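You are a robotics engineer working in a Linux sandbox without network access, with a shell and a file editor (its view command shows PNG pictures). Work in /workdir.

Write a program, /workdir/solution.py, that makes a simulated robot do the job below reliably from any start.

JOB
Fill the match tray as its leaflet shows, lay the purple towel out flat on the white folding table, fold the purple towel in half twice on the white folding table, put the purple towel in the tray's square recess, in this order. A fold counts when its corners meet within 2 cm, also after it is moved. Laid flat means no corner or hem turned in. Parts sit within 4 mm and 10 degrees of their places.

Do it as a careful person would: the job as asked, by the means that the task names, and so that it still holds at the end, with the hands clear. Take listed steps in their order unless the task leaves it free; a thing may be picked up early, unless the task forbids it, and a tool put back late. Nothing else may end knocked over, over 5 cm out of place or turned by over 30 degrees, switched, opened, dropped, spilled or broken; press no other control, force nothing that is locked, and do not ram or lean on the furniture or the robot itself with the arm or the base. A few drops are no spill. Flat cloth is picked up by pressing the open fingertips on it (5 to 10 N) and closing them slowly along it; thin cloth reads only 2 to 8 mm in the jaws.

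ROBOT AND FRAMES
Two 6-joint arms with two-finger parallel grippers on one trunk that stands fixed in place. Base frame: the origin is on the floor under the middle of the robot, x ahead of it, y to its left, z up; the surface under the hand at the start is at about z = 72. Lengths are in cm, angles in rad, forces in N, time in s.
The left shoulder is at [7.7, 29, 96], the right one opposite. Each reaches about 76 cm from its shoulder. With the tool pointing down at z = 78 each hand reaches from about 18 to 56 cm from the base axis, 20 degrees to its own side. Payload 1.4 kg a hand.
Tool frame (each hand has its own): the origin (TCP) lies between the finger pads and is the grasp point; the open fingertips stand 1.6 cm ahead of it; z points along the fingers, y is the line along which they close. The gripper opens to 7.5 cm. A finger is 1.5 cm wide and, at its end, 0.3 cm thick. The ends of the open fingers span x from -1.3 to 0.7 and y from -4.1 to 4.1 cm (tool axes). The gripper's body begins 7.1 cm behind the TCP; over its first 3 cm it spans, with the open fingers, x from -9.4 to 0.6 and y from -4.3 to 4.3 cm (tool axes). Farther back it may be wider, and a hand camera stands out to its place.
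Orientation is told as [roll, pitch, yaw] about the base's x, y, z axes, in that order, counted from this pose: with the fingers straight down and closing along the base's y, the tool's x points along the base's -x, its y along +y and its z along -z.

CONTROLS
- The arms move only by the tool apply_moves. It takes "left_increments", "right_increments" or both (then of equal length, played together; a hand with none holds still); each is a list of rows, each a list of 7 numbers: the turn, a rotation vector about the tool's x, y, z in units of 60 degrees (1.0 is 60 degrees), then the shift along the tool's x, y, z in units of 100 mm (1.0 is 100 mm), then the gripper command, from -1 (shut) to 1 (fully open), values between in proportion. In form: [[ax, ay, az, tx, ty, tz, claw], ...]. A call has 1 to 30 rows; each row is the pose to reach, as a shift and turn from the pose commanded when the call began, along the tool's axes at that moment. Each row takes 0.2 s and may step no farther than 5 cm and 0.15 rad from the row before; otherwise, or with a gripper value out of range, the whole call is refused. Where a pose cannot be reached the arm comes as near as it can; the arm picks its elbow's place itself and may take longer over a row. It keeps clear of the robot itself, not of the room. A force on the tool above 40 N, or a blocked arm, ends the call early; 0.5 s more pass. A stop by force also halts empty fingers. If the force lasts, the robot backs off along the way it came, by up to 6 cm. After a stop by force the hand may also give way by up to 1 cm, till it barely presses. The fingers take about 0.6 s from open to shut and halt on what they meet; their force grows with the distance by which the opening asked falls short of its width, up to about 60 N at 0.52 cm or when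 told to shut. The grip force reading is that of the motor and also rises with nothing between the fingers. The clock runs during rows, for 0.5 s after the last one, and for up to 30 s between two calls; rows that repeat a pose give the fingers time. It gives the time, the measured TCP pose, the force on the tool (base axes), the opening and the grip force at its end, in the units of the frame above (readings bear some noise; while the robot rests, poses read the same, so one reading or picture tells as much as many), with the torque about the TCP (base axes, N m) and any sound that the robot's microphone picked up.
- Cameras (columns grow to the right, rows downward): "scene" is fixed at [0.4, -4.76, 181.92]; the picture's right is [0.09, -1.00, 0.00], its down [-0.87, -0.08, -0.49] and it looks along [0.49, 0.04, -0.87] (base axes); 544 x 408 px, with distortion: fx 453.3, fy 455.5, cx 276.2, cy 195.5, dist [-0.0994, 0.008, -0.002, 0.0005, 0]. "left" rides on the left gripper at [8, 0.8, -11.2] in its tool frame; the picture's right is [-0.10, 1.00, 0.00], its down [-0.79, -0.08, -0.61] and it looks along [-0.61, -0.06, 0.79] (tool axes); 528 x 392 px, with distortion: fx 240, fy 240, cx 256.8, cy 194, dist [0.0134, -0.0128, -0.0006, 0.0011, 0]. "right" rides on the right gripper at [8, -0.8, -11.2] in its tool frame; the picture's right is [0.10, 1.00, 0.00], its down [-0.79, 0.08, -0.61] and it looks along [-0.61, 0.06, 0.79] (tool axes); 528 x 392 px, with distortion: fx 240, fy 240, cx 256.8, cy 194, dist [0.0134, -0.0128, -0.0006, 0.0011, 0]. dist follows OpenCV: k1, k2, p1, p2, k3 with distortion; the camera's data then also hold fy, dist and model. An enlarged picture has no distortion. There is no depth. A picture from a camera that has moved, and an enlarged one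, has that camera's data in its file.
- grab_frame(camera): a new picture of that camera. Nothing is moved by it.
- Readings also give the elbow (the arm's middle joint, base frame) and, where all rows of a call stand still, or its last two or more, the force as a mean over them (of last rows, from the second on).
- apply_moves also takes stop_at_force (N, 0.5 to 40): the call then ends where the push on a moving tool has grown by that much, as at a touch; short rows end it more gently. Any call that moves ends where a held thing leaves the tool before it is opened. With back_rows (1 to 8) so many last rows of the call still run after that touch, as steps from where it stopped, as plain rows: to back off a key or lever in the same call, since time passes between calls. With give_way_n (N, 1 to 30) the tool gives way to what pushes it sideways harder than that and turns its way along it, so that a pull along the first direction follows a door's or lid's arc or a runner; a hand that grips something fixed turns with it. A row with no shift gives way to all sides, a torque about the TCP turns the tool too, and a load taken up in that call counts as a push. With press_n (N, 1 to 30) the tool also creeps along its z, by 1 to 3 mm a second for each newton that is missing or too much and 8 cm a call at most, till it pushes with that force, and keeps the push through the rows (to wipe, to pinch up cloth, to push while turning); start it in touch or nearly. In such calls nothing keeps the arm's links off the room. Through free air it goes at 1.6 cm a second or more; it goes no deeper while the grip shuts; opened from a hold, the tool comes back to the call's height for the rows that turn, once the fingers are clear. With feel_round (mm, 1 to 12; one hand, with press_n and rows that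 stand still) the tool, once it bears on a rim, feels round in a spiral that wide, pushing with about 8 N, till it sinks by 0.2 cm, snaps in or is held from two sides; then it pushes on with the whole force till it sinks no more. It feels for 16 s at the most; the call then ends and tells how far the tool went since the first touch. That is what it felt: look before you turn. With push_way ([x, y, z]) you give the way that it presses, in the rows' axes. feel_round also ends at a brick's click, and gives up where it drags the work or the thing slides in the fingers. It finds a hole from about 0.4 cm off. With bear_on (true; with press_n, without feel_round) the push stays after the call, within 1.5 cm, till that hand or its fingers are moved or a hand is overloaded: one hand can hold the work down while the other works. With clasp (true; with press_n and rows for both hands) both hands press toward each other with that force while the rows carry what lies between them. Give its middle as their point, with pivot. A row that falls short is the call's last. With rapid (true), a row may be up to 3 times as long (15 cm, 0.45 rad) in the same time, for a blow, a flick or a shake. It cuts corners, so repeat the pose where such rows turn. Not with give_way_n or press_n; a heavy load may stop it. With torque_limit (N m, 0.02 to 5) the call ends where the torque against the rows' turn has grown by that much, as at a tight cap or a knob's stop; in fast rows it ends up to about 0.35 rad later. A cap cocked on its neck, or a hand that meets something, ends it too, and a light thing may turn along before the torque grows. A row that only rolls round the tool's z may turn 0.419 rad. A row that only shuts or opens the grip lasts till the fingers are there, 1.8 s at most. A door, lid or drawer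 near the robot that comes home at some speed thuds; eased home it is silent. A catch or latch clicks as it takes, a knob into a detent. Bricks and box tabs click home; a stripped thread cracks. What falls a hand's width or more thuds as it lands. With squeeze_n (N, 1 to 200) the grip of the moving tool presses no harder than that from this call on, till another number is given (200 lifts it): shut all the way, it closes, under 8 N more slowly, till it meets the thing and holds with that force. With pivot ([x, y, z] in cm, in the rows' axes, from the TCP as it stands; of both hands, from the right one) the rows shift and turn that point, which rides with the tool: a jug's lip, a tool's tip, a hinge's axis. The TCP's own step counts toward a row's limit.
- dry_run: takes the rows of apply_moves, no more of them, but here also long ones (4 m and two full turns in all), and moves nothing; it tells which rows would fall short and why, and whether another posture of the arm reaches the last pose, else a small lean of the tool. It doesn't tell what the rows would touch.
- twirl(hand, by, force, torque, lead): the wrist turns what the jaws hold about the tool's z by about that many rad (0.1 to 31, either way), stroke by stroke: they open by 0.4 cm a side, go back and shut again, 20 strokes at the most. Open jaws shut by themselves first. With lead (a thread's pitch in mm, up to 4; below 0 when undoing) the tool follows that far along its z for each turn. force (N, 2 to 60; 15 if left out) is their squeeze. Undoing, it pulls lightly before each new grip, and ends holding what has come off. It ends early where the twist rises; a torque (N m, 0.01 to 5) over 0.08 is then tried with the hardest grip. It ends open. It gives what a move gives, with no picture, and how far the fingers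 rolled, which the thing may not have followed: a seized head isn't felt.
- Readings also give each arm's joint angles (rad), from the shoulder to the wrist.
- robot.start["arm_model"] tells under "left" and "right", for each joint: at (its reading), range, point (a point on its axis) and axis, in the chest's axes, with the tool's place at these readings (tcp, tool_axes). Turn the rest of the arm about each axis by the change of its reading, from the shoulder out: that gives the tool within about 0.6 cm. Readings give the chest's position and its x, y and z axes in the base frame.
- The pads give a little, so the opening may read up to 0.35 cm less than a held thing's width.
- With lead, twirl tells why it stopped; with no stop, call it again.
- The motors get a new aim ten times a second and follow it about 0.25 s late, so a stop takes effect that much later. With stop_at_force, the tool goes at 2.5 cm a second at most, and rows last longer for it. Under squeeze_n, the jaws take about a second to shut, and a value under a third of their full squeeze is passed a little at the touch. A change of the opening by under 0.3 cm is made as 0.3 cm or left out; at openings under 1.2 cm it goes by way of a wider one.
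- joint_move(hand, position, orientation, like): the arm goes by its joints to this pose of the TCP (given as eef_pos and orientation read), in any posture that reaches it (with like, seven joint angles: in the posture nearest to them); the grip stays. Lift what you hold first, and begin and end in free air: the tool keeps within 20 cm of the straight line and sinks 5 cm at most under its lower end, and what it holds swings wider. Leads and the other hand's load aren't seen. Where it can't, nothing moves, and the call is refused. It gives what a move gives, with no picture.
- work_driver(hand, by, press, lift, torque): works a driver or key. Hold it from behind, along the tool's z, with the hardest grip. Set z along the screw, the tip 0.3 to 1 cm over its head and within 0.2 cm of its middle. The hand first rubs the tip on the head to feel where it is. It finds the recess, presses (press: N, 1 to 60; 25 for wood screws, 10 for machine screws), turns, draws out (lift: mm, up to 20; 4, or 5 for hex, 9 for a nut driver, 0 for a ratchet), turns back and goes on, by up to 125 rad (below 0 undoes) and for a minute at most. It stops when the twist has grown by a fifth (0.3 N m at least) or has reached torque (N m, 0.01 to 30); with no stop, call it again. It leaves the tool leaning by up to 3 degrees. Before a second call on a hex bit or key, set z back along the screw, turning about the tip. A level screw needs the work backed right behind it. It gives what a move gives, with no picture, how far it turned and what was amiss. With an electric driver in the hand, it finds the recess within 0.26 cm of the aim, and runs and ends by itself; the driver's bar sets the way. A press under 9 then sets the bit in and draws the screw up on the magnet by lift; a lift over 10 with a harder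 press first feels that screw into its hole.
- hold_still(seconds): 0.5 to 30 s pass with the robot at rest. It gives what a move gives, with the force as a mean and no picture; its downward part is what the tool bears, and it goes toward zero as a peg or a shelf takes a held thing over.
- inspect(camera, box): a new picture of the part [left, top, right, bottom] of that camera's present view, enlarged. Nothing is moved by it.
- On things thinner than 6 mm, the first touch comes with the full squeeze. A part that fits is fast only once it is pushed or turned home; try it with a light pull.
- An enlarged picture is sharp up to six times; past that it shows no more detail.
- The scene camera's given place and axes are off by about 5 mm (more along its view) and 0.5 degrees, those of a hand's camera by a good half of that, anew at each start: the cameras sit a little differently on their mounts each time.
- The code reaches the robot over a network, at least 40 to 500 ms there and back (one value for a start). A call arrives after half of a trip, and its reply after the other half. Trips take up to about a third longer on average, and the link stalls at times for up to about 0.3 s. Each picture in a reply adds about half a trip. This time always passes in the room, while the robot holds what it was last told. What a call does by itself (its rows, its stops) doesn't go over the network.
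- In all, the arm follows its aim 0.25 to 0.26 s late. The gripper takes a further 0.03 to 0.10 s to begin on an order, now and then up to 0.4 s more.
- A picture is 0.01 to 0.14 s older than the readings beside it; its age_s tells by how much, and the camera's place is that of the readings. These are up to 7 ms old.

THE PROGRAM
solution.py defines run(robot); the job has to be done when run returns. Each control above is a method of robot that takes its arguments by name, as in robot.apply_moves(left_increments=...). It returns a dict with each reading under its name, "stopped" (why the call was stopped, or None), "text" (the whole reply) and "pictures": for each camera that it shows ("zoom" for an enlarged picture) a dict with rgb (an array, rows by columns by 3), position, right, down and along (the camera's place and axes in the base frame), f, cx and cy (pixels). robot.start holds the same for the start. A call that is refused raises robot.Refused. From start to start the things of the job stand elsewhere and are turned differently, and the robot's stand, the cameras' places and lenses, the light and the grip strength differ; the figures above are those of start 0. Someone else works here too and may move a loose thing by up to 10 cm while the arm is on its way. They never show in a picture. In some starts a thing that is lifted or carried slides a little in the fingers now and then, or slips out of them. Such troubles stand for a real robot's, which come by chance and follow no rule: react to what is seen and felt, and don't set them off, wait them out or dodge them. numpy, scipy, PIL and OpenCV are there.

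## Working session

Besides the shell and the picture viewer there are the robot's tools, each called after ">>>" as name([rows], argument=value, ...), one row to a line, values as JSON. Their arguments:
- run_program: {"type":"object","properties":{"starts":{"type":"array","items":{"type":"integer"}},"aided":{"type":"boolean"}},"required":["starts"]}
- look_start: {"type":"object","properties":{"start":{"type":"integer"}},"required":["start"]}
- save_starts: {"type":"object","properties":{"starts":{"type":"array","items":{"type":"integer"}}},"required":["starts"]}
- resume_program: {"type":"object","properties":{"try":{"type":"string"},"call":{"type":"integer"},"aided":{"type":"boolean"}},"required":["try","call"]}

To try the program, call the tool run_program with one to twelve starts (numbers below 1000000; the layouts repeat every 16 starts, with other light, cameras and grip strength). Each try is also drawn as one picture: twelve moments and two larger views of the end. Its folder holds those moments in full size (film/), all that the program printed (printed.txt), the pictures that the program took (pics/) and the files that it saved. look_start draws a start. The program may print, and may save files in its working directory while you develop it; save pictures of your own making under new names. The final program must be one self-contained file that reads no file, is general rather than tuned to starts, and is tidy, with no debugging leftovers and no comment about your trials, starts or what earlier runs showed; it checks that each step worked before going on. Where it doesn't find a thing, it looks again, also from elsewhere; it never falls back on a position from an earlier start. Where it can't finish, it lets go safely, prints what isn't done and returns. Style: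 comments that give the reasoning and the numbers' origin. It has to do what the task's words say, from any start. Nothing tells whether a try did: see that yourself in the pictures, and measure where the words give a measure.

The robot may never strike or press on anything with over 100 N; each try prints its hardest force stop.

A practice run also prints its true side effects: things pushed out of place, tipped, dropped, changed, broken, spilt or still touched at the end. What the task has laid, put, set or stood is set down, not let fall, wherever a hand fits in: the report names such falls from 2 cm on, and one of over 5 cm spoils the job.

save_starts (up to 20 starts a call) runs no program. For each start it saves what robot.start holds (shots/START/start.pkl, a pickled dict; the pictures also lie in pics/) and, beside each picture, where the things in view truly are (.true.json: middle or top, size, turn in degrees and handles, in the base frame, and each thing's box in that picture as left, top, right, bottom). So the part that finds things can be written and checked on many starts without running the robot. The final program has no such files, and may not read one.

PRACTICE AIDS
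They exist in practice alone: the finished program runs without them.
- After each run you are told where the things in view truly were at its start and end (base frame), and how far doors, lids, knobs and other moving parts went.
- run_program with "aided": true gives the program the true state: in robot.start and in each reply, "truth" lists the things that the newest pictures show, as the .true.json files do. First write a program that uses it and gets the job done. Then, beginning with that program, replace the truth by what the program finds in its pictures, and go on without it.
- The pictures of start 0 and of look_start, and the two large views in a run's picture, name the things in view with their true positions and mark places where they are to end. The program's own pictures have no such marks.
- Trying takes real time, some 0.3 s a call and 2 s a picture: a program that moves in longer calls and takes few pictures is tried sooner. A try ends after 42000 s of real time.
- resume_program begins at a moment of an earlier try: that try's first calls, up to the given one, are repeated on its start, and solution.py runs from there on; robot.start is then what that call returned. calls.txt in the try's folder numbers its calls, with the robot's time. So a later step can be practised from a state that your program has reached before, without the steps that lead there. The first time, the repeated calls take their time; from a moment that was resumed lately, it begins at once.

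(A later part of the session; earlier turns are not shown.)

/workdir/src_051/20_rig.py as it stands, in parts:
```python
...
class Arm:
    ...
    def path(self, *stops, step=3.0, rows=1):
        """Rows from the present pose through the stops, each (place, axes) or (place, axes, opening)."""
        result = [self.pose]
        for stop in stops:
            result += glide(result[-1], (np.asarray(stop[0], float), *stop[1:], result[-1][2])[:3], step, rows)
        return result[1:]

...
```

>>> run_program(starts=[205,215,216,217,218,219,220,221,222,223,224,225], aided=false)

```text
start 205: the program ran to its end; ended at 749 s after 400 calls; force stops 0; side effects: none; picture: runs/054_start205/film.png
truly, at the start (base frame, cm): red match ball middle [35.2, 13.6, 75.1], turned 89.0 degrees; yellow match ball middle [34.0, -6.0, 75.8], turned -90.0 degrees; white match ball middle [42.0, -6.0, 75.8], turned -90.0 degrees; blue match chalk middle [24.1, -16.3, 73.3], turned -98.0 degrees; green match chalk middle [28.8, -14.9, 73.3], turned -20.0 degrees; sand shot timer middle [47.2, 2.6, 74.5], turned -118.0 degrees; capped tip pick middle [37.6, -14.4, 74.1], turned -85.0 degrees; round tip shaper middle [49.8, -9.6, 73.5], turned -164.0 degrees; purple towel middle [58.6, -3.7, 74.0], its own corners [[52.6, -4.9, 72.4], [57.6, -12.9, 72.3], [60.5, -12.0, 72.7], [64.7, 9.1, 72.5]], 39% lying open; white folding table top [54.0, 30.0, 72.0], turned -90.0 degrees; tray's square recess top [33.0, -29.9, 72.4], turned -90.0 degrees; black ball rest middle [34.0, -6.0, 72.6], turned -90.0 degrees; wooden match tray middle [39.5, -29.9, 72.9], turned -90.0 degrees
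truly, at the end (base frame, cm): red match ball middle [46.3, -29.9, 75.9], turned -30.0 degrees; yellow match ball middle [46.3, -36.9, 75.9], turned 165.0 degrees; white match ball middle [46.3, -22.9, 75.9], turned -104.0 degrees; blue match chalk middle [53.2, -21.4, 73.7], turned -180.0 degrees; green match chalk middle [53.3, -25.9, 73.7], turned 0.0 degrees; sand shot timer middle [53.3, -30.2, 74.9], turned 136.0 degrees; capped tip pick middle [53.3, -34.0, 74.5], turned 170.0 degrees; round tip shaper middle [53.3, -38.2, 73.9], turned -88.0 degrees; purple towel middle [31.9, -29.2, 73.7], its own corners [[25.8, -24.3, 74.9], [24.8, -23.9, 73.7], [25.2, -23.5, 73.2], [25.0, -24.3, 72.7]], 26% lying open; white folding table top [54.0, 30.0, 72.0], turned -90.0 degrees; tray's square recess top [33.0, -29.9, 72.4], turned -90.0 degrees; green t-shirt middle [36.9, 62.0, 75.5], its own corners (two of the hem, then the upper outer ends) [[28.8, 62.5, 72.2], [36.4, 64.3, 72.1], [38.5, 52.2, 72.1], [30.8, 69.3, 72.3]], the middle of its top edge [46.1, 56.7, 72.2], 17% lying open; wooden match tray middle [39.5, -29.9, 72.9], turned -90.0 degrees
After fold 1 the corners lie 2.7 cm apart, and 1.8 cm are expected in the recess.
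After fold 1 the corners lie 1.8 cm apart, and 1.5 cm are expected in the recess.
After fold 2 the corners lie 1.7 cm apart, and 1.4 cm are expected in the recess.
In the recess the corners lie 1.4 cm apart.
The job is done.

start 215: the program ran to its end; ended at 1062 s after 516 calls; force stops 0; side effects: none; picture: runs/054_start215/film.png
truly, at the start (base frame, cm): red match ball middle [19.5, -10.2, 75.8], turned -101.0 degrees; yellow match ball middle [27.3, -11.8, 75.8], turned -101.0 degrees; white match ball middle [19.6, 4.1, 75.1], turned 173.0 degrees; blue match chalk middle [41.7, 7.5, 73.3], turned -148.0 degrees; green match chalk middle [33.3, 8.0, 73.3], turned -46.0 degrees; sand shot timer middle [34.0, -0.4, 74.5], turned -110.0 degrees; capped tip pick middle [32.7, -19.8, 74.1], turned -4.0 degrees; round tip shaper middle [43.6, -13.3, 73.5], turned 27.0 degrees; purple towel middle [54.4, -3.6, 73.7], its own corners [[48.4, -4.5, 72.3], [53.3, -12.3, 72.4], [59.7, -11.2, 72.4], [58.3, 10.3, 72.8]], 43% lying open; white folding table top [49.0, 25.0, 72.0], turned -90.0 degrees; tray's square recess top [28.0, -34.9, 72.4], turned -90.0 degrees; black ball rest middle [27.3, -11.8, 72.6], turned -101.0 degrees; wooden match tray middle [34.5, -34.9, 72.9], turned -90.0 degrees
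truly, at the end (base frame, cm): red match ball middle [41.3, -34.9, 75.9], turned -174.0 degrees; yellow match ball middle [41.3, -41.9, 75.9], turned -162.0 degrees; white match ball middle [41.3, -27.9, 75.9], turned -149.0 degrees; blue match chalk middle [48.2, -26.4, 73.7], turned -90.0 degrees; green match chalk middle [48.4, -30.9, 73.7], turned 179.0 degrees; sand shot timer middle [48.3, -35.2, 74.9], turned 150.0 degrees; capped tip pick middle [48.2, -39.1, 74.5], turned -86.0 degrees; round tip shaper middle [48.2, -43.3, 73.9], turned -64.0 degrees; purple towel middle [28.1, -33.5, 73.8], its own corners [[21.0, -28.5, 74.2], [21.7, -27.8, 73.8], [21.2, -28.7, 72.7], [21.0, -29.1, 74.8]], 26% lying open; white folding table top [49.0, 25.0, 72.0], turned -90.0 degrees; green t-shirt middle [31.9, 57.0, 75.5], its own corners (two of the hem, then the upper outer ends) [[23.8, 57.5, 72.2], [31.4, 59.3, 72.1], [33.5, 47.2, 72.1], [25.8, 64.3, 72.3]], the middle of its top edge [41.1, 51.7, 72.2], 17% lying open; wooden match tray middle [34.5, -34.9, 72.9], turned -90.0 degrees; folded green t-shirt middle [32.3, 86.5, 75.1], turned -89.0 degrees; folded green t-shirt middle [33.2, 85.8, 73.0], turned -91.0 degrees
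After fold 1 the corners lie 0.8 cm apart, and 1.5 cm are expected in the recess.
After fold 2 the corners lie 1.6 cm apart, and 2.0 cm are expected in the recess.
In the recess the corners lie 2.0 cm apart.
After fold 1 the corners lie 2.0 cm apart, and 3.3 cm are expected in the recess.
After fold 1 the corners lie 0.7 cm apart, and 1.5 cm are expected in the recess.
After fold 2 the corners lie 1.6 cm apart, and 2.2 cm are expected in the recess.
In the recess the corners lie 1.7 cm apart.
The job is done.

start 216: the program ran to its end; ended at 1116 s after 546 calls; force stops 0; side effects: none; picture: runs/054_start216/film.png
truly, at the start (base frame, cm): red match ball middle [21.0, -11.0, 75.8], turned -90.0 degrees; yellow match ball middle [35.6, -18.1, 75.1], turned 35.0 degrees; white match ball middle [46.0, 11.0, 75.1], turned 67.0 degrees; blue match chalk middle [52.7, -17.9, 73.3], turned -174.0 degrees; green match chalk middle [25.4, 9.2, 73.3], turned 116.0 degrees; sand shot timer middle [45.8, -19.7, 74.5], turned -12.0 degrees; capped tip pick middle [25.2, -18.6, 74.1], turned -94.0 degrees; round tip shaper middle [36.6, 6.8, 73.5], turned -158.0 degrees; purple towel middle [52.7, -6.8, 74.1], its own corners [[47.9, -7.4, 72.4], [51.5, -15.9, 72.5], [57.8, -14.4, 72.3], [57.6, 4.3, 72.8]], 36% lying open; white folding table top [49.0, 25.0, 72.0], turned -90.0 degrees; tray's square recess top [28.0, -34.9, 72.4], turned -90.0 degrees; black ball rest middle [29.0, -11.0, 72.6], turned -90.0 degrees; wooden match tray middle [34.5, -34.9, 72.9], turned -90.0 degrees; match tray leaflet middle [73.5, -17.5, 85.3], turned -92.0 degrees
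truly, at the end (base frame, cm): red match ball middle [41.3, -34.9, 75.9], turned -180.0 degrees; yellow match ball middle [41.3, -41.9, 75.9], turned -41.0 degrees; white match ball middle [41.3, -27.9, 75.9], turned 22.0 degrees; blue match chalk middle [48.3, -26.3, 73.7], turned -180.0 degrees; green match chalk middle [48.3, -30.7, 73.7], turned 89.0 degrees; sand shot timer middle [48.3, -35.2, 74.9], turned -87.0 degrees; capped tip pick middle [48.2, -39.0, 74.5], turned 146.0 degrees; round tip shaper middle [48.2, -43.2, 73.9], turned 112.0 degrees; purple towel middle [29.0, -34.7, 73.7], its own corners [[23.5, -27.7, 74.3], [24.2, -27.7, 73.6], [23.4, -28.6, 72.7], [22.6, -29.2, 75.2]], 27% lying open; white folding table top [49.0, 25.0, 72.0], turned -90.0 degrees; tray's square recess top [28.0, -34.9, 72.4], turned -90.0 degrees; green t-shirt middle [31.9, 57.0, 75.5], its own corners (two of the hem, then the upper outer ends) [[23.8, 57.5, 72.2], [31.4, 59.3, 72.1], [33.5, 47.2, 72.1], [25.8, 64.3, 72.3]], the middle of its top edge [41.1, 51.7, 72.2], 17% lying open; wooden match tray middle [34.5, -34.9, 72.9], turned -90.0 degrees
After fold 1 the corners lie 0.9 cm apart, and 1.6 cm are expected in the recess.
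After fold 2 the corners lie 1.3 cm apart, and 1.6 cm are expected in the recess.
In the recess the corners lie 1.8 cm apart.
The job is done.

start 217: the program ran to its end; ended at 605 s after 349 calls; force stops 0; side effects: none; picture: runs/054_start217/film.png
truly, at the start (base frame, cm): red match ball middle [24.0, -3.4, 75.8], turned -90.0 degrees; yellow match ball middle [32.0, -3.4, 75.8], turned -90.0 degrees; white match ball middle [40.0, -3.3, 75.8], turned -90.0 degrees; blue match chalk middle [26.5, -10.1, 73.3], turned -87.0 degrees; green match chalk middle [36.9, -14.8, 73.3], turned 81.0 degrees; sand shot timer middle [49.4, 9.6, 74.5], turned 91.0 degrees; capped tip pick middle [33.2, 3.6, 74.1], turned -157.0 degrees; round tip shaper middle [59.8, -11.4, 73.5], turned -91.0 degrees; purple towel middle [57.7, -1.8, 74.1], its own corners [[52.9, -2.4, 72.4], [56.5, -10.9, 72.5], [62.8, -9.4, 72.3], [62.6, 9.3, 72.8]], 36% lying open; white folding table top [54.0, 30.0, 72.0], turned -90.0 degrees; tray's square recess top [33.0, -29.9, 72.4], turned -90.0 degrees; black ball rest middle [32.0, -3.4, 72.6], turned -90.0 degrees; wooden match tray middle [39.5, -29.9, 72.9], turned -90.0 degrees; match tray leaflet middle [77.5, -21.4, 85.3], turned -90.0 degrees
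truly, at the end (base frame, cm): red match ball middle [46.3, -29.9, 75.9], turned -153.0 degrees; yellow match ball middle [46.3, -36.9, 75.9], turned 165.0 degrees; white match ball middle [46.3, -22.9, 75.9], turned -120.0 degrees; blue match chalk middle [53.2, -21.3, 73.7], turned 180.0 degrees; green match chalk middle [53.2, -25.9, 73.7], turned -180.0 degrees; sand shot timer middle [53.3, -30.0, 74.9], turned 1.0 degrees; capped tip pick middle [53.3, -34.0, 74.5], turned -113.0 degrees; round tip shaper middle [53.3, -38.1, 73.9], turned -45.0 degrees; purple towel middle [32.5, -29.4, 73.7], its own corners [[26.5, -24.4, 74.8], [26.5, -22.8, 73.5], [26.0, -23.4, 73.2], [25.8, -24.4, 72.8]], 27% lying open; white folding table top [54.0, 30.0, 72.0], turned -90.0 degrees; tray's square recess top [33.0, -29.9, 72.4], turned -90.0 degrees; green t-shirt middle [36.9, 62.0, 75.5], its own corners (two of the hem, then the upper outer ends) [[28.8, 62.5, 72.2], [36.4, 64.3, 72.1], [38.5, 52.2, 72.1], [30.8, 69.3, 72.3]], the middle of its top edge [46.1, 56.7, 72.2], 17% lying open; wooden match tray middle [39.5, -29.9, 72.9], turned -90.0 degrees
After fold 1 the corners lie 1.4 cm apart, and 1.2 cm are expected in the recess.
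After fold 2 the corners lie 1.4 cm apart, and 1.5 cm are expected in the recess.
In the recess the corners lie 1.8 cm apart.
The job is done.

start 218: the program ran to its end; ended at 612 s after 358 calls; force stops 0; side effects: none; picture: runs/054_start218/film.png
truly, at the start (base frame, cm): red match ball middle [24.1, -6.3, 75.8], turned -92.0 degrees; yellow match ball middle [41.2, 13.2, 75.1], turned -19.0 degrees; white match ball middle [37.2, 3.1, 75.1], turned -73.0 degrees; blue match chalk middle [23.8, -16.4, 73.3], turned -79.0 degrees; green match chalk middle [33.2, -16.3, 73.3], turned -79.0 degrees; sand shot timer middle [49.9, -14.5, 74.5], turned -73.0 degrees; capped tip pick middle [28.6, -14.6, 74.1], turned 87.0 degrees; round tip shaper middle [48.2, -7.0, 73.5], turned -84.0 degrees; purple towel middle [58.7, 3.3, 73.8], its own corners [[52.2, 2.7, 72.4], [57.7, -4.5, 72.4], [62.7, -4.2, 72.3], [64.5, 16.2, 72.7]], 39% lying open; white folding table top [54.0, 30.0, 72.0], turned -90.0 degrees; tray's square recess top [33.0, -29.9, 72.4], turned -90.0 degrees; black ball rest middle [32.1, -6.6, 72.6], turned -92.0 degrees; wooden match tray middle [39.5, -29.9, 72.9], turned -90.0 degrees; match tray leaflet middle [77.7, -20.5, 85.3], turned -89.0 degrees
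truly, at the end (base frame, cm): red match ball middle [46.3, -29.9, 75.9], turned 134.0 degrees; yellow match ball middle [46.3, -36.9, 75.9], turned -121.0 degrees; white match ball middle [46.3, -22.9, 75.9], turned -103.0 degrees; blue match chalk middle [53.2, -21.3, 73.7], turned 180.0 degrees; green match chalk middle [53.2, -25.9, 73.7], turned 90.0 degrees; sand shot timer middle [53.4, -30.1, 74.9], turned -43.0 degrees; capped tip pick middle [53.3, -34.0, 74.5], turned 134.0 degrees; round tip shaper middle [53.3, -38.3, 73.9], turned -26.0 degrees; purple towel middle [31.4, -28.2, 73.7], its own corners [[25.7, -22.6, 74.7], [25.8, -21.2, 73.7], [25.8, -21.3, 73.1], [25.2, -22.7, 72.7]], 26% lying open; white folding table top [54.0, 30.0, 72.0], turned -90.0 degrees; tray's square recess top [33.0, -29.9, 72.4], turned -90.0 degrees; green t-shirt middle [36.9, 62.0, 75.5], its own corners (two of the hem, then the upper outer ends) [[28.8, 62.5, 72.2], [36.4, 64.3, 72.1], [38.5, 52.2, 72.1], [30.8, 69.3, 72.3]], the middle of its top edge [46.1, 56.7, 72.2], 17% lying open; wooden match tray middle [39.5, -29.9, 72.9], turned -90.0 degrees
After fold 1 the corners lie 1.5 cm apart, and 1.1 cm are expected in the recess.
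After fold 2 the corners lie 1.3 cm apart, and 1.6 cm are expected in the recess.
In the recess the corners lie 1.9 cm apart.
The job is done.

start 219: the program ran to its end; ended at 919 s after 484 calls; force stops 0; side effects: none; picture: runs/054_start219/film.png
truly, at the start (base frame, cm): red match ball middle [20.1, 3.1, 75.8], turned -91.0 degrees; yellow match ball middle [28.1, 3.0, 75.8], turned -91.0 degrees; white match ball middle [36.1, 2.8, 75.8], turned -91.0 degrees; blue match chalk middle [41.7, 13.4, 73.3], turned -37.0 degrees; green match chalk middle [21.9, -3.7, 73.3], turned -94.0 degrees; sand shot timer middle [31.4, -3.3, 74.5], turned -92.0 degrees; capped tip pick middle [50.8, -6.1, 74.1], turned -13.0 degrees; round tip shaper middle [43.6, 0.2, 73.5], turned -72.0 degrees; purple towel middle [54.0, 11.7, 73.9], its own corners [[48.3, 11.2, 72.4], [53.5, 3.4, 72.4], [59.7, 4.6, 72.3], [58.1, 24.6, 72.8]], 41% lying open; white folding table top [49.0, 40.0, 72.0], turned -90.0 degrees; tray's square recess top [28.0, -19.9, 72.4], turned -90.0 degrees; wooden match tray middle [34.5, -19.9, 72.9], turned -90.0 degrees; black ball rest middle [28.1, 3.0, 72.6], turned -91.0 degrees
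truly, at the end (base frame, cm): red match ball middle [41.3, -19.9, 75.9], turned -61.0 degrees; yellow match ball middle [41.3, -26.9, 75.9], turned -121.0 degrees; white match ball middle [41.3, -12.9, 75.9], turned -105.0 degrees; blue match chalk middle [48.3, -11.4, 73.7], turned -1.0 degrees; green match chalk middle [48.2, -15.9, 73.7], turned -90.0 degrees; sand shot timer middle [48.4, -20.0, 74.9], turned -76.0 degrees; capped tip pick middle [48.3, -24.0, 74.5], turned 45.0 degrees; round tip shaper middle [48.3, -28.3, 73.9], turned -163.0 degrees; purple towel middle [28.3, -19.2, 73.7], its own corners [[21.3, -15.0, 74.7], [21.2, -13.6, 73.8], [21.6, -13.9, 73.3], [21.2, -14.8, 72.7]], 26% lying open; white folding table top [49.0, 40.0, 72.0], turned -90.0 degrees; tray's square recess top [28.0, -19.9, 72.4], turned -90.0 degrees; green t-shirt middle [31.9, 72.0, 75.5], its own corners (two of the hem, then the upper outer ends) [[23.8, 72.5, 72.2], [31.4, 74.3, 72.1], [33.5, 62.2, 72.1], [25.8, 79.3, 72.3]], the middle of its top edge [41.1, 66.7, 72.2], 17% lying open
After fold 1 the corners lie 0.9 cm apart, and 1.5 cm are expected in the recess.
After fold 2 the corners lie 1.4 cm apart, and 1.7 cm are expected in the recess.
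In the recess the corners lie 1.5 cm apart.
The job is done.

start 220: the program ran to its end; ended at 1301 s after 620 calls; force stops 0; side effects: none; picture: runs/054_start220/film.png
truly, at the start (base frame, cm): red match ball middle [19.7, -15.6, 75.8], turned -89.0 degrees; yellow match ball middle [36.2, -4.8, 75.1], turned -25.0 degrees; white match ball middle [44.0, -18.5, 75.1], turned -142.0 degrees; blue match chalk middle [45.8, -25.3, 73.3], turned 113.0 degrees; green match chalk middle [26.3, -23.4, 73.3], turned -165.0 degrees; sand shot timer middle [31.3, -22.9, 74.5], turned 16.0 degrees; capped tip pick middle [24.4, 0.0, 74.1], turned -43.0 degrees; round tip shaper middle [54.4, -26.1, 73.5], turned -79.0 degrees; purple towel middle [53.2, -11.8, 74.0], its own corners [[47.9, -12.4, 72.4], [52.5, -21.3, 72.5], [57.7, -19.5, 72.3], [57.6, -0.7, 72.8]], 36% lying open; white folding table top [49.0, 20.0, 72.0], turned -90.0 degrees; tray's square recess top [28.0, -39.9, 72.4], turned -90.0 degrees; wooden match tray middle [34.5, -39.9, 72.9], turned -90.0 degrees; black ball rest middle [27.7, -15.5, 72.6], turned -89.0 degrees; match tray leaflet middle [74.1, -30.6, 85.3], turned -89.0 degrees
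truly, at the end (base frame, cm): red match ball middle [41.3, -39.9, 75.9], turned -177.0 degrees; yellow match ball middle [41.3, -46.9, 75.9], turned -129.0 degrees; white match ball middle [41.3, -32.9, 75.9], turned -156.0 degrees; blue match chalk middle [48.2, -31.3, 73.7], turned 89.0 degrees; green match chalk middle [48.2, -35.9, 73.7], turned 180.0 degrees; sand shot timer middle [48.2, -40.2, 74.9], turned -44.0 degrees; capped tip pick middle [48.2, -44.1, 74.5], turned -177.0 degrees; round tip shaper middle [48.2, -48.2, 73.9], turned -156.0 degrees; purple towel middle [27.6, -39.4, 73.7], its own corners [[21.0, -33.4, 73.1], [20.5, -34.7, 72.7], [20.8, -34.8, 74.5], [20.6, -34.2, 74.0]], 26% lying open; white folding table top [49.0, 20.0, 72.0], turned -90.0 degrees; tray's square recess top [28.0, -39.9, 72.4], turned -90.0 degrees; green t-shirt middle [31.9, 52.0, 75.5], its own corners (two of the hem, then the upper outer ends) [[23.8, 52.5, 72.2], [31.4, 54.3, 72.1], [33.5, 42.2, 72.1], [25.8, 59.3, 72.3]], the middle of its top edge [41.1, 46.7, 72.2], 17% lying open; wooden match tray middle [34.5, -39.9, 72.9], turned -90.0 degrees
After fold 1 the corners lie 0.7 cm apart, and 1.8 cm are expected in the recess.
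After fold 2 the corners lie 1.4 cm apart, and 1.8 cm are expected in the recess.
In the recess the corners lie 2.0 cm apart.
After fold 1 the corners lie 3.2 cm apart, and 4.1 cm are expected in the recess.
After fold 1 the corners lie 0.8 cm apart, and 1.9 cm are expected in the recess.
After fold 1 the corners lie 0.8 cm apart, and 2.0 cm are expected in the recess.
After fold 1 the corners lie 1.2 cm apart, and 1.5 cm are expected in the recess.
After fold 2 the corners lie 0.9 cm apart, and 1.4 cm are expected in the recess.
In the recess the corners lie 1.5 cm apart.
The job is done.

start 221: the program ran to its end; ended at 542 s after 326 calls; force stops 0; side effects: none; picture: runs/054_start221/film.png
truly, at the start (base frame, cm): red match ball middle [35.2, 13.6, 75.1], turned 89.0 degrees; yellow match ball middle [34.0, -6.0, 75.8], turned -90.0 degrees; white match ball middle [42.0, -6.0, 75.8], turned -90.0 degrees; blue match chalk middle [24.1, -16.3, 73.3], turned -98.0 degrees; green match chalk middle [28.8, -14.9, 73.3], turned -20.0 degrees; sand shot timer middle [47.2, 2.6, 74.5], turned -118.0 degrees; capped tip pick middle [37.6, -14.4, 74.1], turned -85.0 degrees; round tip shaper middle [49.8, -9.6, 73.5], turned -164.0 degrees; purple towel middle [58.6, -3.7, 74.0], its own corners [[52.6, -4.9, 72.4], [57.6, -12.9, 72.3], [60.5, -12.0, 72.7], [64.7, 9.1, 72.5]], 39% lying open; tray's square recess top [33.0, -29.9, 72.4], turned -90.0 degrees; wooden match tray middle [39.5, -29.9, 72.9], turned -90.0 degrees; black ball rest middle [34.0, -6.0, 72.6], turned -90.0 degrees; match tray leaflet middle [78.9, -18.6, 85.3], turned -90.0 degrees
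truly, at the end (base frame, cm): red match ball middle [46.3, -29.9, 75.9], turned -31.0 degrees; yellow match ball middle [46.3, -36.9, 75.9], turned 166.0 degrees; white match ball middle [46.3, -22.9, 75.9], turned -105.0 degrees; blue match chalk middle [53.2, -21.3, 73.7], turned -180.0 degrees; green match chalk middle [53.2, -25.9, 73.7], turned 0.0 degrees; sand shot timer middle [53.2, -30.1, 74.9], turned 136.0 degrees; capped tip pick middle [53.2, -34.0, 74.5], turned 170.0 degrees; round tip shaper middle [53.2, -38.3, 73.9], turned -74.0 degrees; purple towel middle [32.0, -28.8, 73.7], its own corners [[25.1, -24.6, 74.8], [25.2, -22.8, 73.7], [25.4, -23.2, 73.2], [25.1, -24.0, 72.7]], 26% lying open; white folding table top [54.0, 30.0, 72.0], turned -90.0 degrees; tray's square recess top [33.0, -29.9, 72.4], turned -90.0 degrees; green t-shirt middle [36.9, 62.0, 75.5], its own corners (two of the hem, then the upper outer ends) [[28.8, 62.5, 72.2], [36.4, 64.3, 72.1], [38.5, 52.2, 72.1], [30.8, 69.3, 72.3]], the middle of its top edge [46.1, 56.7, 72.2], 17% lying open; wooden match tray middle [39.5, -29.9, 72.9], turned -90.0 degrees
After fold 1 the corners lie 1.0 cm apart, and 1.5 cm are expected in the recess.
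After fold 2 the corners lie 1.5 cm apart, and 1.8 cm are expected in the recess.
In the recess the corners lie 1.8 cm apart.
The job is done.

start 222: the program ran to its end; ended at 615 s after 362 calls; force stops 0; side effects: none; picture: runs/054_start222/film.png
truly, at the start (base frame, cm): red match ball middle [25.8, -6.2, 75.8], turned -91.0 degrees; yellow match ball middle [31.8, 10.3, 75.1], turned 172.0 degrees; white match ball middle [41.8, -6.6, 75.8], turned -91.0 degrees; blue match chalk middle [36.6, 1.8, 73.3], turned 53.0 degrees; green match chalk middle [28.7, -13.5, 73.3], turned -35.0 degrees; sand shot timer middle [51.8, -15.1, 74.5], turned 147.0 degrees; capped tip pick middle [41.8, 6.4, 74.1], turned -138.0 degrees; round tip shaper middle [22.9, -15.4, 73.5], turned -80.0 degrees; purple towel middle [59.9, -3.4, 73.9], its own corners [[53.7, -4.0, 72.3], [58.5, -11.6, 72.3], [62.0, -11.4, 72.9], [65.7, 10.0, 72.8]], 39% lying open; white folding table top [54.0, 30.0, 72.0], turned -90.0 degrees; tray's square recess top [33.0, -29.9, 72.4], turned -90.0 degrees; wooden match tray middle [39.5, -29.9, 72.9], turned -90.0 degrees; black ball rest middle [33.8, -6.4, 72.6], turned -91.0 degrees; match tray leaflet middle [78.1, -17.4, 85.3], turned -92.0 degrees
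truly, at the end (base frame, cm): red match ball middle [46.3, -29.9, 75.9], turned 149.0 degrees; yellow match ball middle [46.3, -36.9, 75.9], turned 47.0 degrees; white match ball middle [46.3, -22.9, 75.9], turned -107.0 degrees; blue match chalk middle [53.2, -21.4, 73.7], turned 0.0 degrees; green match chalk middle [53.3, -25.9, 73.7], turned 0.0 degrees; sand shot timer middle [53.4, -30.1, 74.9], turned 89.0 degrees; capped tip pick middle [53.2, -34.0, 74.5], turned 116.0 degrees; round tip shaper middle [53.2, -38.1, 73.9], turned 115.0 degrees; purple towel middle [32.1, -28.9, 73.7], its own corners [[25.2, -24.2, 74.4], [25.3, -23.8, 73.9], [25.7, -22.7, 73.2], [25.3, -23.7, 72.9]], 26% lying open; white folding table top [54.0, 30.0, 72.0], turned -90.0 degrees; tray's square recess top [33.0, -29.9, 72.4], turned -90.0 degrees; green t-shirt middle [36.9, 62.0, 75.5], its own corners (two of the hem, then the upper outer ends) [[28.8, 62.5, 72.2], [36.4, 64.3, 72.1], [38.5, 52.2, 72.1], [30.8, 69.3, 72.3]], the middle of its top edge [46.1, 56.7, 72.2], 17% lying open; wooden match tray middle [39.5, -29.9, 72.9], turned -90.0 degrees
After fold 1 the corners lie 1.0 cm apart, and 1.4 cm are expected in the recess.
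After fold 2 the corners lie 0.6 cm apart, and 0.9 cm are expected in the recess.
In the recess the corners lie 1.8 cm apart.
The job is done.

start 223: the program ran to its end; ended at 664 s after 361 calls; force stops 0; side effects: none; picture: runs/054_start223/film.png
truly, at the start (base frame, cm): red match ball middle [28.2, -12.6, 75.8], turned -92.0 degrees; yellow match ball middle [36.1, -12.9, 75.8], turned -92.0 degrees; white match ball middle [44.1, -13.1, 75.8], turned -92.0 degrees; blue match chalk middle [35.9, -20.1, 73.3], turned 113.0 degrees; green match chalk middle [51.2, 3.0, 73.3], turned -68.0 degrees; sand shot timer middle [59.7, -17.0, 74.5], turned -166.0 degrees; capped tip pick middle [38.8, 10.9, 74.1], turned 68.0 degrees; round tip shaper middle [37.3, -1.6, 73.5], turned -13.0 degrees; purple towel middle [57.7, -6.8, 74.1], its own corners [[52.9, -7.4, 72.4], [56.5, -15.9, 72.5], [62.8, -14.4, 72.3], [62.6, 4.3, 72.8]], 36% lying open; white folding table top [54.0, 25.0, 72.0], turned -90.0 degrees; tray's square recess top [33.0, -34.9, 72.4], turned -90.0 degrees; black ball rest middle [36.1, -12.9, 72.6], turned -92.0 degrees; wooden match tray middle [39.5, -34.9, 72.9], turned -90.0 degrees
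truly, at the end (base frame, cm): red match ball middle [46.3, -34.9, 75.9], turned 163.0 degrees; yellow match ball middle [46.3, -41.9, 75.9], turned 179.0 degrees; white match ball middle [46.3, -27.9, 75.9], turned -121.0 degrees; blue match chalk middle [53.2, -26.3, 73.7], turned 90.0 degrees; green match chalk middle [53.2, -30.7, 73.7], turned 0.0 degrees; sand shot timer middle [53.3, -35.2, 74.9], turned 105.0 degrees; capped tip pick middle [53.3, -39.1, 74.5], turned -51.0 degrees; round tip shaper middle [53.3, -43.2, 73.9], turned 180.0 degrees; purple towel middle [32.3, -33.6, 73.7], its own corners [[26.3, -28.3, 74.4], [27.1, -26.5, 73.7], [26.1, -27.5, 73.2], [26.3, -27.9, 72.7]], 27% lying open; white folding table top [54.0, 25.0, 72.0], turned -90.0 degrees; tray's square recess top [33.0, -34.9, 72.4], turned -90.0 degrees; green t-shirt middle [36.9, 57.0, 75.5], its own corners (two of the hem, then the upper outer ends) [[28.8, 57.5, 72.2], [36.4, 59.3, 72.1], [38.5, 47.2, 72.1], [30.8, 64.3, 72.3]], the middle of its top edge [46.1, 51.7, 72.2], 17% lying open; wooden match tray middle [39.5, -34.9, 72.9], turned -90.0 degrees
After fold 1 the corners lie 0.3 cm apart, and 1.8 cm are expected in the recess.
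After fold 2 the corners lie 1.8 cm apart, and 2.1 cm are expected in the recess.
In the recess the corners lie 1.9 cm apart.
The job is done.

start 224: the program ran to its end; ended at 776 s after 447 calls; force stops 0; side effects: none; picture: runs/054_start224/film.png
truly, at the start (base frame, cm): red match ball middle [26.0, -6.0, 75.8], turned -90.0 degrees; yellow match ball middle [34.0, -6.0, 75.8], turned -90.0 degrees; white match ball middle [45.7, -13.1, 75.1], turned 39.0 degrees; blue match chalk middle [39.4, 4.0, 73.3], turned 36.0 degrees; green match chalk middle [32.9, 8.9, 73.3], turned 24.0 degrees; sand shot timer middle [45.0, 11.8, 74.5], turned -7.0 degrees; capped tip pick middle [35.3, -14.7, 74.1], turned 19.0 degrees; round tip shaper middle [51.2, 8.2, 73.5], turned -161.0 degrees; purple towel middle [57.7, -1.8, 74.1], its own corners [[52.9, -2.4, 72.4], [56.5, -10.9, 72.5], [62.8, -9.4, 72.3], [62.6, 9.3, 72.8]], 36% lying open; white folding table top [54.0, 30.0, 72.0], turned -90.0 degrees; tray's square recess top [33.0, -29.9, 72.4], turned -90.0 degrees; wooden match tray middle [39.5, -29.9, 72.9], turned -90.0 degrees; black ball rest middle [34.0, -6.0, 72.6], turned -90.0 degrees; match tray leaflet middle [78.1, -19.8, 85.3], turned -91.0 degrees
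truly, at the end (base frame, cm): red match ball middle [46.3, -29.9, 75.9], turned 157.0 degrees; yellow match ball middle [46.3, -36.9, 75.9], turned 165.0 degrees; white match ball middle [46.3, -22.9, 75.9], turned 24.0 degrees; blue match chalk middle [53.2, -21.3, 73.7], turned 0.0 degrees; green match chalk middle [53.3, -25.9, 73.7], turned -90.0 degrees; sand shot timer middle [53.3, -30.0, 74.9], turned -7.0 degrees; capped tip pick middle [53.2, -34.0, 74.5], turned -71.0 degrees; round tip shaper middle [53.3, -38.1, 73.9], turned -117.0 degrees; purple towel middle [32.2, -29.2, 73.7], its own corners [[25.6, -24.5, 74.7], [25.7, -22.9, 73.8], [25.4, -23.6, 73.3], [25.2, -24.4, 72.8]], 26% lying open; white folding table top [54.0, 30.0, 72.0], turned -90.0 degrees; tray's square recess top [33.0, -29.9, 72.4], turned -90.0 degrees; green t-shirt middle [36.9, 62.0, 75.5], its own corners (two of the hem, then the upper outer ends) [[28.8, 62.5, 72.2], [36.4, 64.3, 72.1], [38.5, 52.2, 72.1], [30.8, 69.3, 72.3]], the middle of its top edge [46.1, 56.7, 72.2], 17% lying open; wooden match tray middle [39.5, -29.9, 72.9], turned -90.0 degrees
After fold 1 the corners lie 2.0 cm apart, and 0.8 cm are expected in the recess.
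After fold 1 the corners lie 2.2 cm apart, and 1.4 cm are expected in the recess.
After fold 1 the corners lie 0.7 cm apart, and 1.5 cm are expected in the recess.
After fold 2 the corners lie 1.3 cm apart, and 1.7 cm are expected in the recess.
In the recess the corners lie 1.7 cm apart.
The job is done.

start 225: the program ran to its end; ended at 677 s after 393 calls; force stops 0; side effects: none; picture: runs/054_start225/film.png
truly, at the start (base frame, cm): red match ball middle [29.0, -11.8, 75.8], turned -89.0 degrees; yellow match ball middle [37.0, -11.7, 75.8], turned -89.0 degrees; white match ball middle [42.1, 8.8, 75.1], turned -98.0 degrees; blue match chalk middle [28.1, 1.2, 73.3], turned -21.0 degrees; green match chalk middle [31.2, -20.7, 73.3], turned -73.0 degrees; sand shot timer middle [22.7, -18.2, 74.5], turned 144.0 degrees; capped tip pick middle [49.0, -20.1, 74.1], turned -7.0 degrees; round tip shaper middle [39.4, -1.2, 73.5], turned -28.0 degrees; purple towel middle [57.8, -1.1, 73.9], its own corners [[51.2, -2.5, 72.5], [53.2, -11.8, 72.3], [59.5, -9.4, 73.4], [64.9, 8.4, 72.6]], 35% lying open; white folding table top [54.0, 25.0, 72.0], turned -90.0 degrees; tray's square recess top [33.0, -34.9, 72.4], turned -90.0 degrees; black ball rest middle [37.0, -11.7, 72.6], turned -89.0 degrees; wooden match tray middle [39.5, -34.9, 72.9], turned -90.0 degrees
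truly, at the end (base frame, cm): red match ball middle [46.3, -34.9, 75.9], turned -179.0 degrees; yellow match ball middle [46.3, -41.9, 75.9], turned -179.0 degrees; white match ball middle [46.3, -27.9, 75.9], turned -143.0 degrees; blue match chalk middle [53.2, -26.4, 73.7], turned -90.0 degrees; green match chalk middle [53.2, -30.9, 73.7], turned -90.0 degrees; sand shot timer middle [53.4, -35.2, 74.9], turned 8.0 degrees; capped tip pick middle [53.3, -39.0, 74.5], turned -129.0 degrees; round tip shaper middle [53.3, -43.2, 73.9], turned 168.0 degrees; purple towel middle [32.4, -33.9, 73.7], its own corners [[25.5, -29.5, 74.7], [25.7, -27.8, 73.7], [26.0, -28.3, 73.2], [25.4, -29.1, 72.8]], 26% lying open; white folding table top [54.0, 25.0, 72.0], turned -90.0 degrees; tray's square recess top [33.0, -34.9, 72.4], turned -90.0 degrees; green t-shirt middle [36.9, 57.0, 75.5], its own corners (two of the hem, then the upper outer ends) [[28.8, 57.5, 72.2], [36.4, 59.3, 72.1], [38.5, 47.2, 72.1], [30.8, 64.3, 72.3]], the middle of its top edge [46.1, 51.7, 72.2], 17% lying open; wooden match tray middle [39.5, -34.9, 72.9], turned -90.0 degrees
After fold 1 the corners lie 2.1 cm apart, and 1.8 cm are expected in the recess.
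After fold 1 the corners lie 0.8 cm apart, and 1.5 cm are expected in the recess.
After fold 2 the corners lie 1.2 cm apart, and 1.6 cm are expected in the recess.
In the recess the corners lie 1.7 cm apart.
The job is done.
```

```bash
cd /workdir && python3 - <<'EOF'
import numpy as np,cv2,glob
from scipy.spatial.distance import pdist
C={205:[[25.8,-24.3],[24.8,-23.9],[25.2,-23.5],[25.0,-24.3]],215:[[21.0,-28.5],[21.7,-27.8],[21.2,-28.7],[21.0,-29.1]],216:[[23.5,-27.7],[24.2,-27.7],[23.4,-28.6],[22.6,-29.2]],
217:[[26.5,-24.4],[26.5,-22.8],[26.0,-23.4],[25.8,-24.4]],218:[[25.7,-22.6],[25.8,-21.2],[25.8,-21.3],[25.2,-22.7]],219:[[21.3,-15.0],[21.2,-13.6],[21.6,-13.9],[21.2,-14.8]],
220:[[21.0,-33.4],[20.5,-34.7],[20.8,-34.8],[20.6,-34.2]],221:[[25.1,-24.6],[25.2,-22.8],[25.4,-23.2],[25.1,-24.0]],222:[[25.2,-24.2],[25.3,-23.8],[25.7,-22.7],[25.3,-23.7]],
223:[[26.3,-28.3],[27.1,-26.5],[26.1,-27.5],[26.3,-27.9]],224:[[25.6,-24.5],[25.7,-22.9],[25.4,-23.6],[25.2,-24.4]],225:[[25.5,-29.5],[25.7,-27.8],[26.0,-28.3],[25.4,-29.1]]}
for s,c in C.items(): print(s,round(pdist(np.array(c)).max(),2))
ims=[]
import os
for s in C:
    ps=sorted(glob.glob('runs/054_start%d/pics/*.png'%s),key=lambda p:int(os.path.basename(p).split('_')[0]))
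    print(s,[os.path.basename(p) for p in ps[-4:]])
    im=cv2.imread('runs/054_start%d/film.png'%s)[600:1000,50:590]
    im=cv2.resize(im,(405,300));cv2.putText(im,str(s),(4,22),0,.8,(0,255,255),2);ims.append(im)
cv2.imwrite('tmp/a.png',np.vstack([np.hstack(ims[i:i+4]) for i in (0,4,8)]))
ims=[]
for s in 216,223:
    ps=sorted(glob.glob('runs/054_start%d/pics/*.png'%s),key=lambda p:int(os.path.basename(p).split('_')[0]))
    for p in ps[-3:]:
        im=cv2.resize(cv2.imread(p),(528,392));cv2.putText(im,'%d %s'%(s,os.path.basename(p)),(4,22),0,.8,(0,255,255),2);ims.append(im)
cv2.imwrite('tmp/b.png',np.vstack([np.hstack(ims[:3]),np.hstack(ims[3:])]))
EOF
```

```text
205 1.08
215 1.48
216 2.19
217 1.75
218 1.62
219 1.4
220 1.41
221 1.8
222 1.58
223 1.97
224 1.6
225 1.71
205 ['429_zoom.png', '440_zoom.png', '442_zoom.png', '444_zoom.png']
215 ['554_zoom.png', '565_zoom.png', '567_zoom.png', '569_zoom.png']
216 ['585_zoom.png', '595_zoom.png', '597_zoom.png', '600_zoom.png']
217 ['376_zoom.png', '387_zoom.png', '389_zoom.png', '391_zoom.png']
218 ['384_zoom.png', '395_zoom.png', '397_zoom.png', '399_zoom.png']
219 ['518_zoom.png', '529_zoom.png', '531_zoom.png', '533_zoom.png']
220 ['658_zoom.png', '668_zoom.png', '670_zoom.png', '672_zoom.png']
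221 ['351_zoom.png', '362_zoom.png', '364_zoom.png', '366_zoom.png']
222 ['389_zoom.png', '400_zoom.png', '402_zoom.png', '404_zoom.png']
223 ['391_zoom.png', '402_zoom.png', '404_zoom.png', '406_zoom.png']
224 ['478_zoom.png', '489_zoom.png', '491_zoom.png', '493_zoom.png']
225 ['422_zoom.png', '433_zoom.png', '435_zoom.png', '437_zoom.png']
```

View /workdir/tmp/a.png

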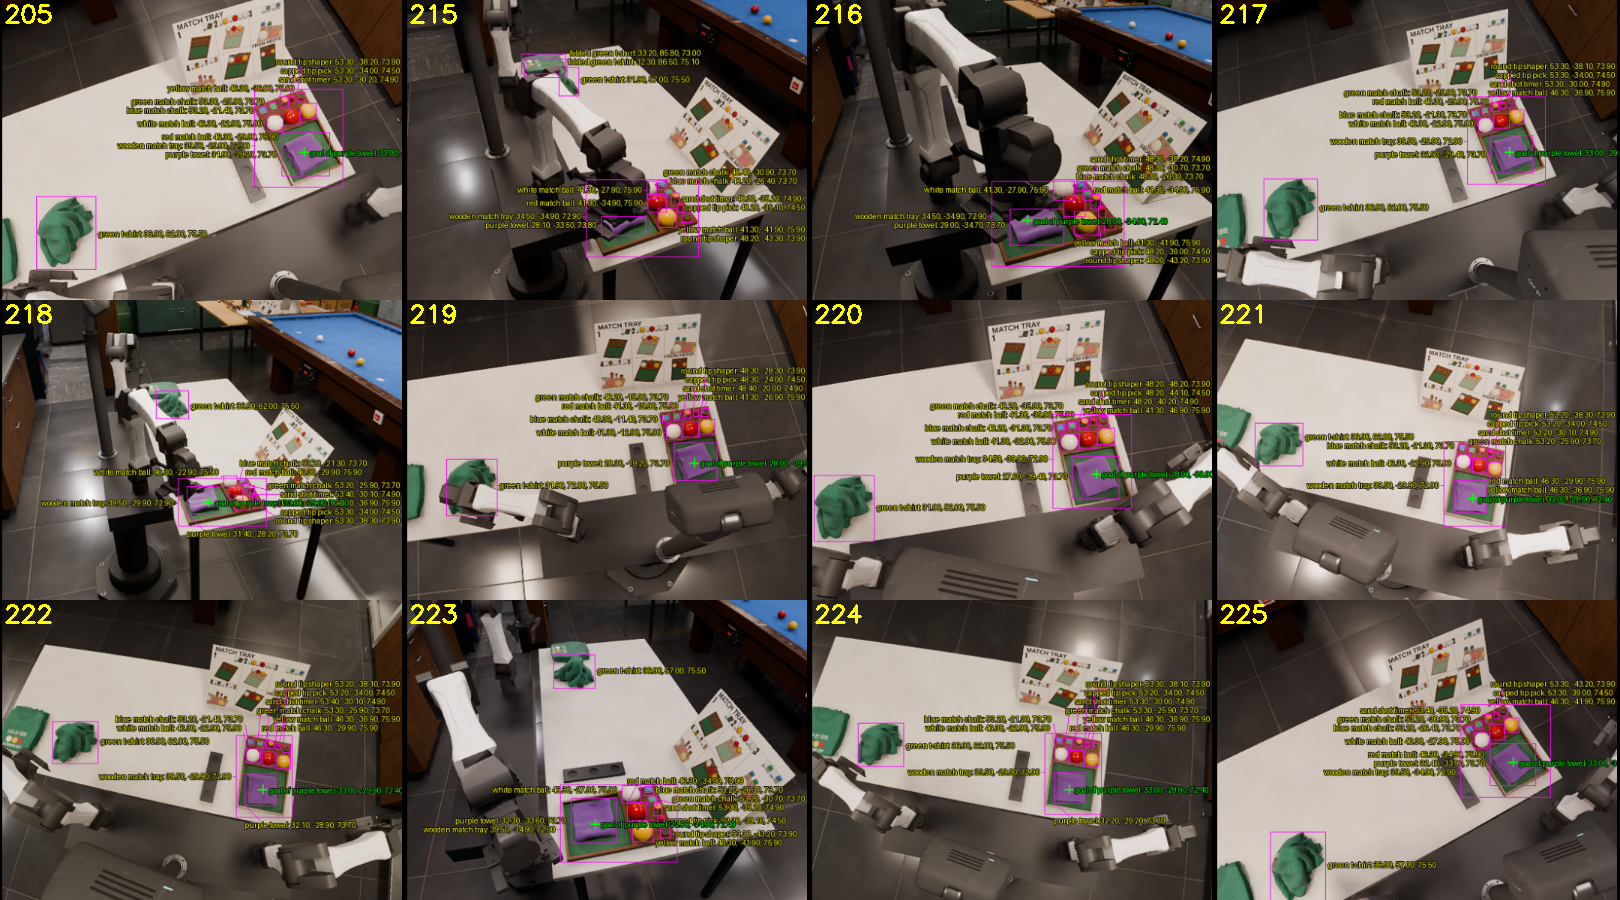

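View /workdir/tmp/b.png

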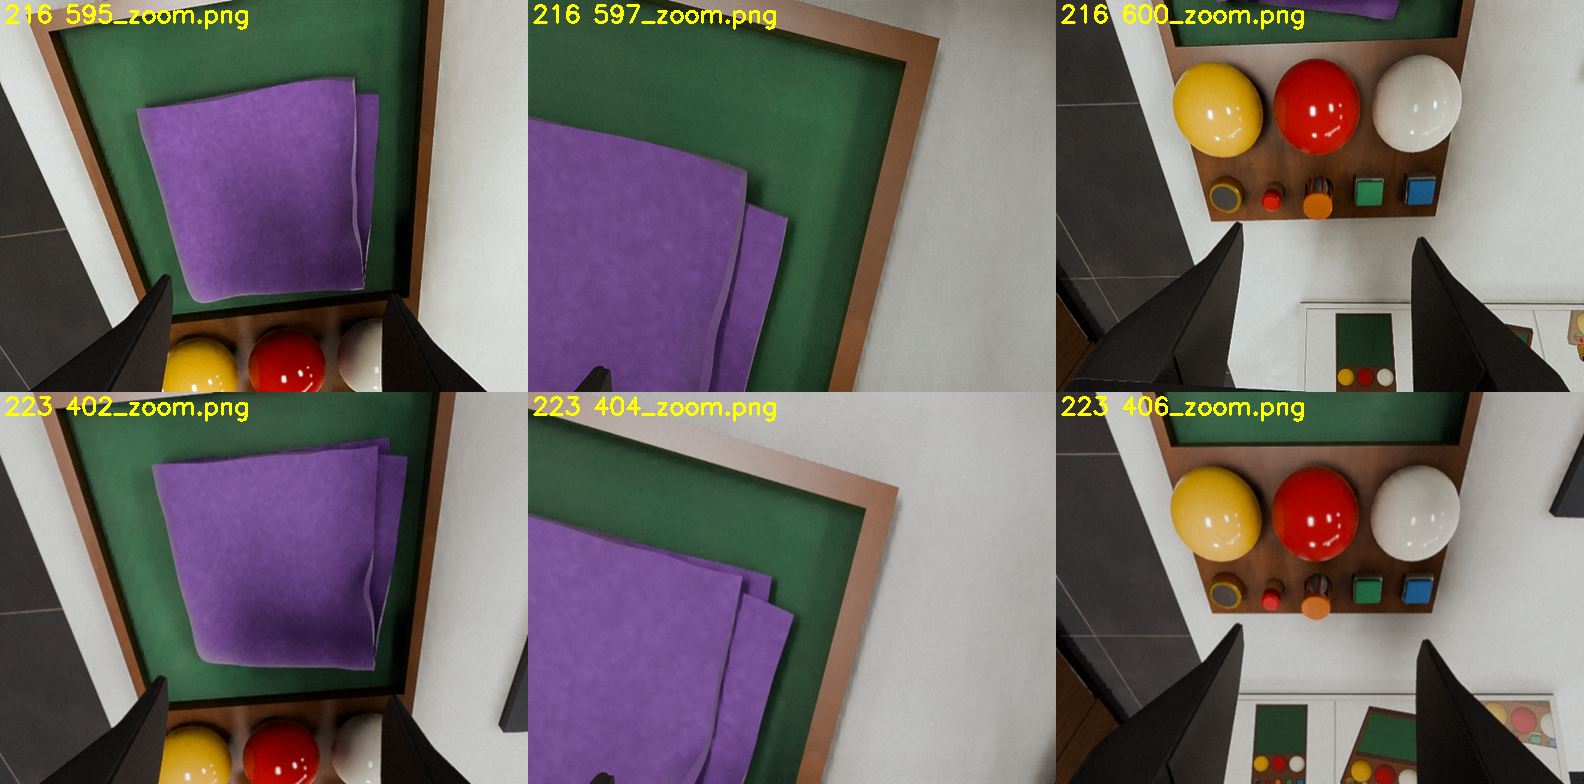

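```bash
cd /workdir && for s in 174 175 192 193 195 196 197 198 199 200 201 202; do echo -n "$s: "; grep -E "fold 2|In the recess" runs/050_start$s/printed.txt | tail -2 | tr '\n' ' '; echo; done; cat tmp/t_corners2.py; ls runs/047_start179 runs/054_start216; grep -l "CREEP\|creep" tmp/*.py
```

```text
174: After fold 2 the corners lie 1.5 cm apart, and 1.6 cm are expected in the recess. In the recess the corners lie 1.7 cm apart. 
175: After fold 2 the corners lie 0.9 cm apart, and 1.4 cm are expected in the recess. In the recess the corners lie 1.6 cm apart. 
192: After fold 2 the corners lie 1.1 cm apart, and 1.2 cm are expected in the recess. In the recess the corners lie 1.8 cm apart. 
193: After fold 2 the corners lie 1.8 cm apart, and 1.9 cm are expected in the recess. In the recess the corners lie 1.7 cm apart. 
195: After fold 2 the corners lie 0.7 cm apart, and 1.0 cm are expected in the recess. In the recess the corners lie 1.6 cm apart. 
196: After fold 2 the corners lie 1.1 cm apart, and 1.6 cm are expected in the recess. In the recess the corners lie 1.8 cm apart. 
197: After fold 2 the corners lie 1.1 cm apart, and 1.3 cm are expected in the recess. In the recess the corners lie 1.8 cm apart. 
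198: After fold 2 the corners lie 1.2 cm apart, and 1.5 cm are expected in the recess. In the recess the corners lie 1.5 cm apart. 
199: After fold 2 the corners lie 1.1 cm apart, and 1.6 cm are expected in the recess. In the recess the corners lie 1.9 cm apart. 
200: After fold 2 the corners lie 0.3 cm apart, and 0.9 cm are expected in the recess. In the recess the corners lie 0.6 cm apart. 
201: After fold 2 the corners lie 1.4 cm apart, and 1.7 cm are expected in the recess. In the recess the corners lie 1.5 cm apart. 
202: After fold 2 the corners lie 1.3 cm apart, and 1.8 cm are expected in the recess. In the recess the corners lie 1.8 cm apart. 
exec(open('/workdir/tmp/cs4.py').read().split("if __name__")[0])
for run,starts in (46,(148,149,150,152,154,157,158,160)),(47,(176,177,179,180,181,182,183,184,185,186,187,188,189,190,191)):
  for s in starts:
    if not glob.glob(rundir(run,s)+'/v/*.pkl'): continue
    try: C=list(cases(run,(s,)))
    except Exception as e: print(s,repr(e));continue
    k=Corners(None);i=0
    while i<len(C):
        def sight(f,j,n,it=iter(C[i:])):
            c=next(it,None);return c and stack_corners(c[1],c[4],c[5],n)
        k.sight=sight;c=C[i]
        f=Figure.upright(np.zeros(3),6,heading(c[5])-3*math.pi/4)
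        print(s,c[1].n,end=' ')
        if c[2]==2: k.fresh=True;r=k.meet(f,1);i+=2;print('      ',r,'lead %.2f'%k.lead)
        elif c[4][2]<72.2: r=k.meet(f,2);i+=1;print('      ',r,'true now %.2f'%pdist(c[3][:,:2]).max())
        else: r=k.meet_in_recess(f);i+=1;print('      ',r,'true %.2f'%pdist(c[3][:,:2]).max())
runs/047_start179:
calls.txt
dev.txt
film.png
printed.txt
solution.py
v

runs/054_start216:
calls.txt
film
film.png
pics
printed.txt
solution.py
tmp/e21.py
tmp/g1.py
tmp/g2.py
tmp/g7.py
tmp/p1.py
```

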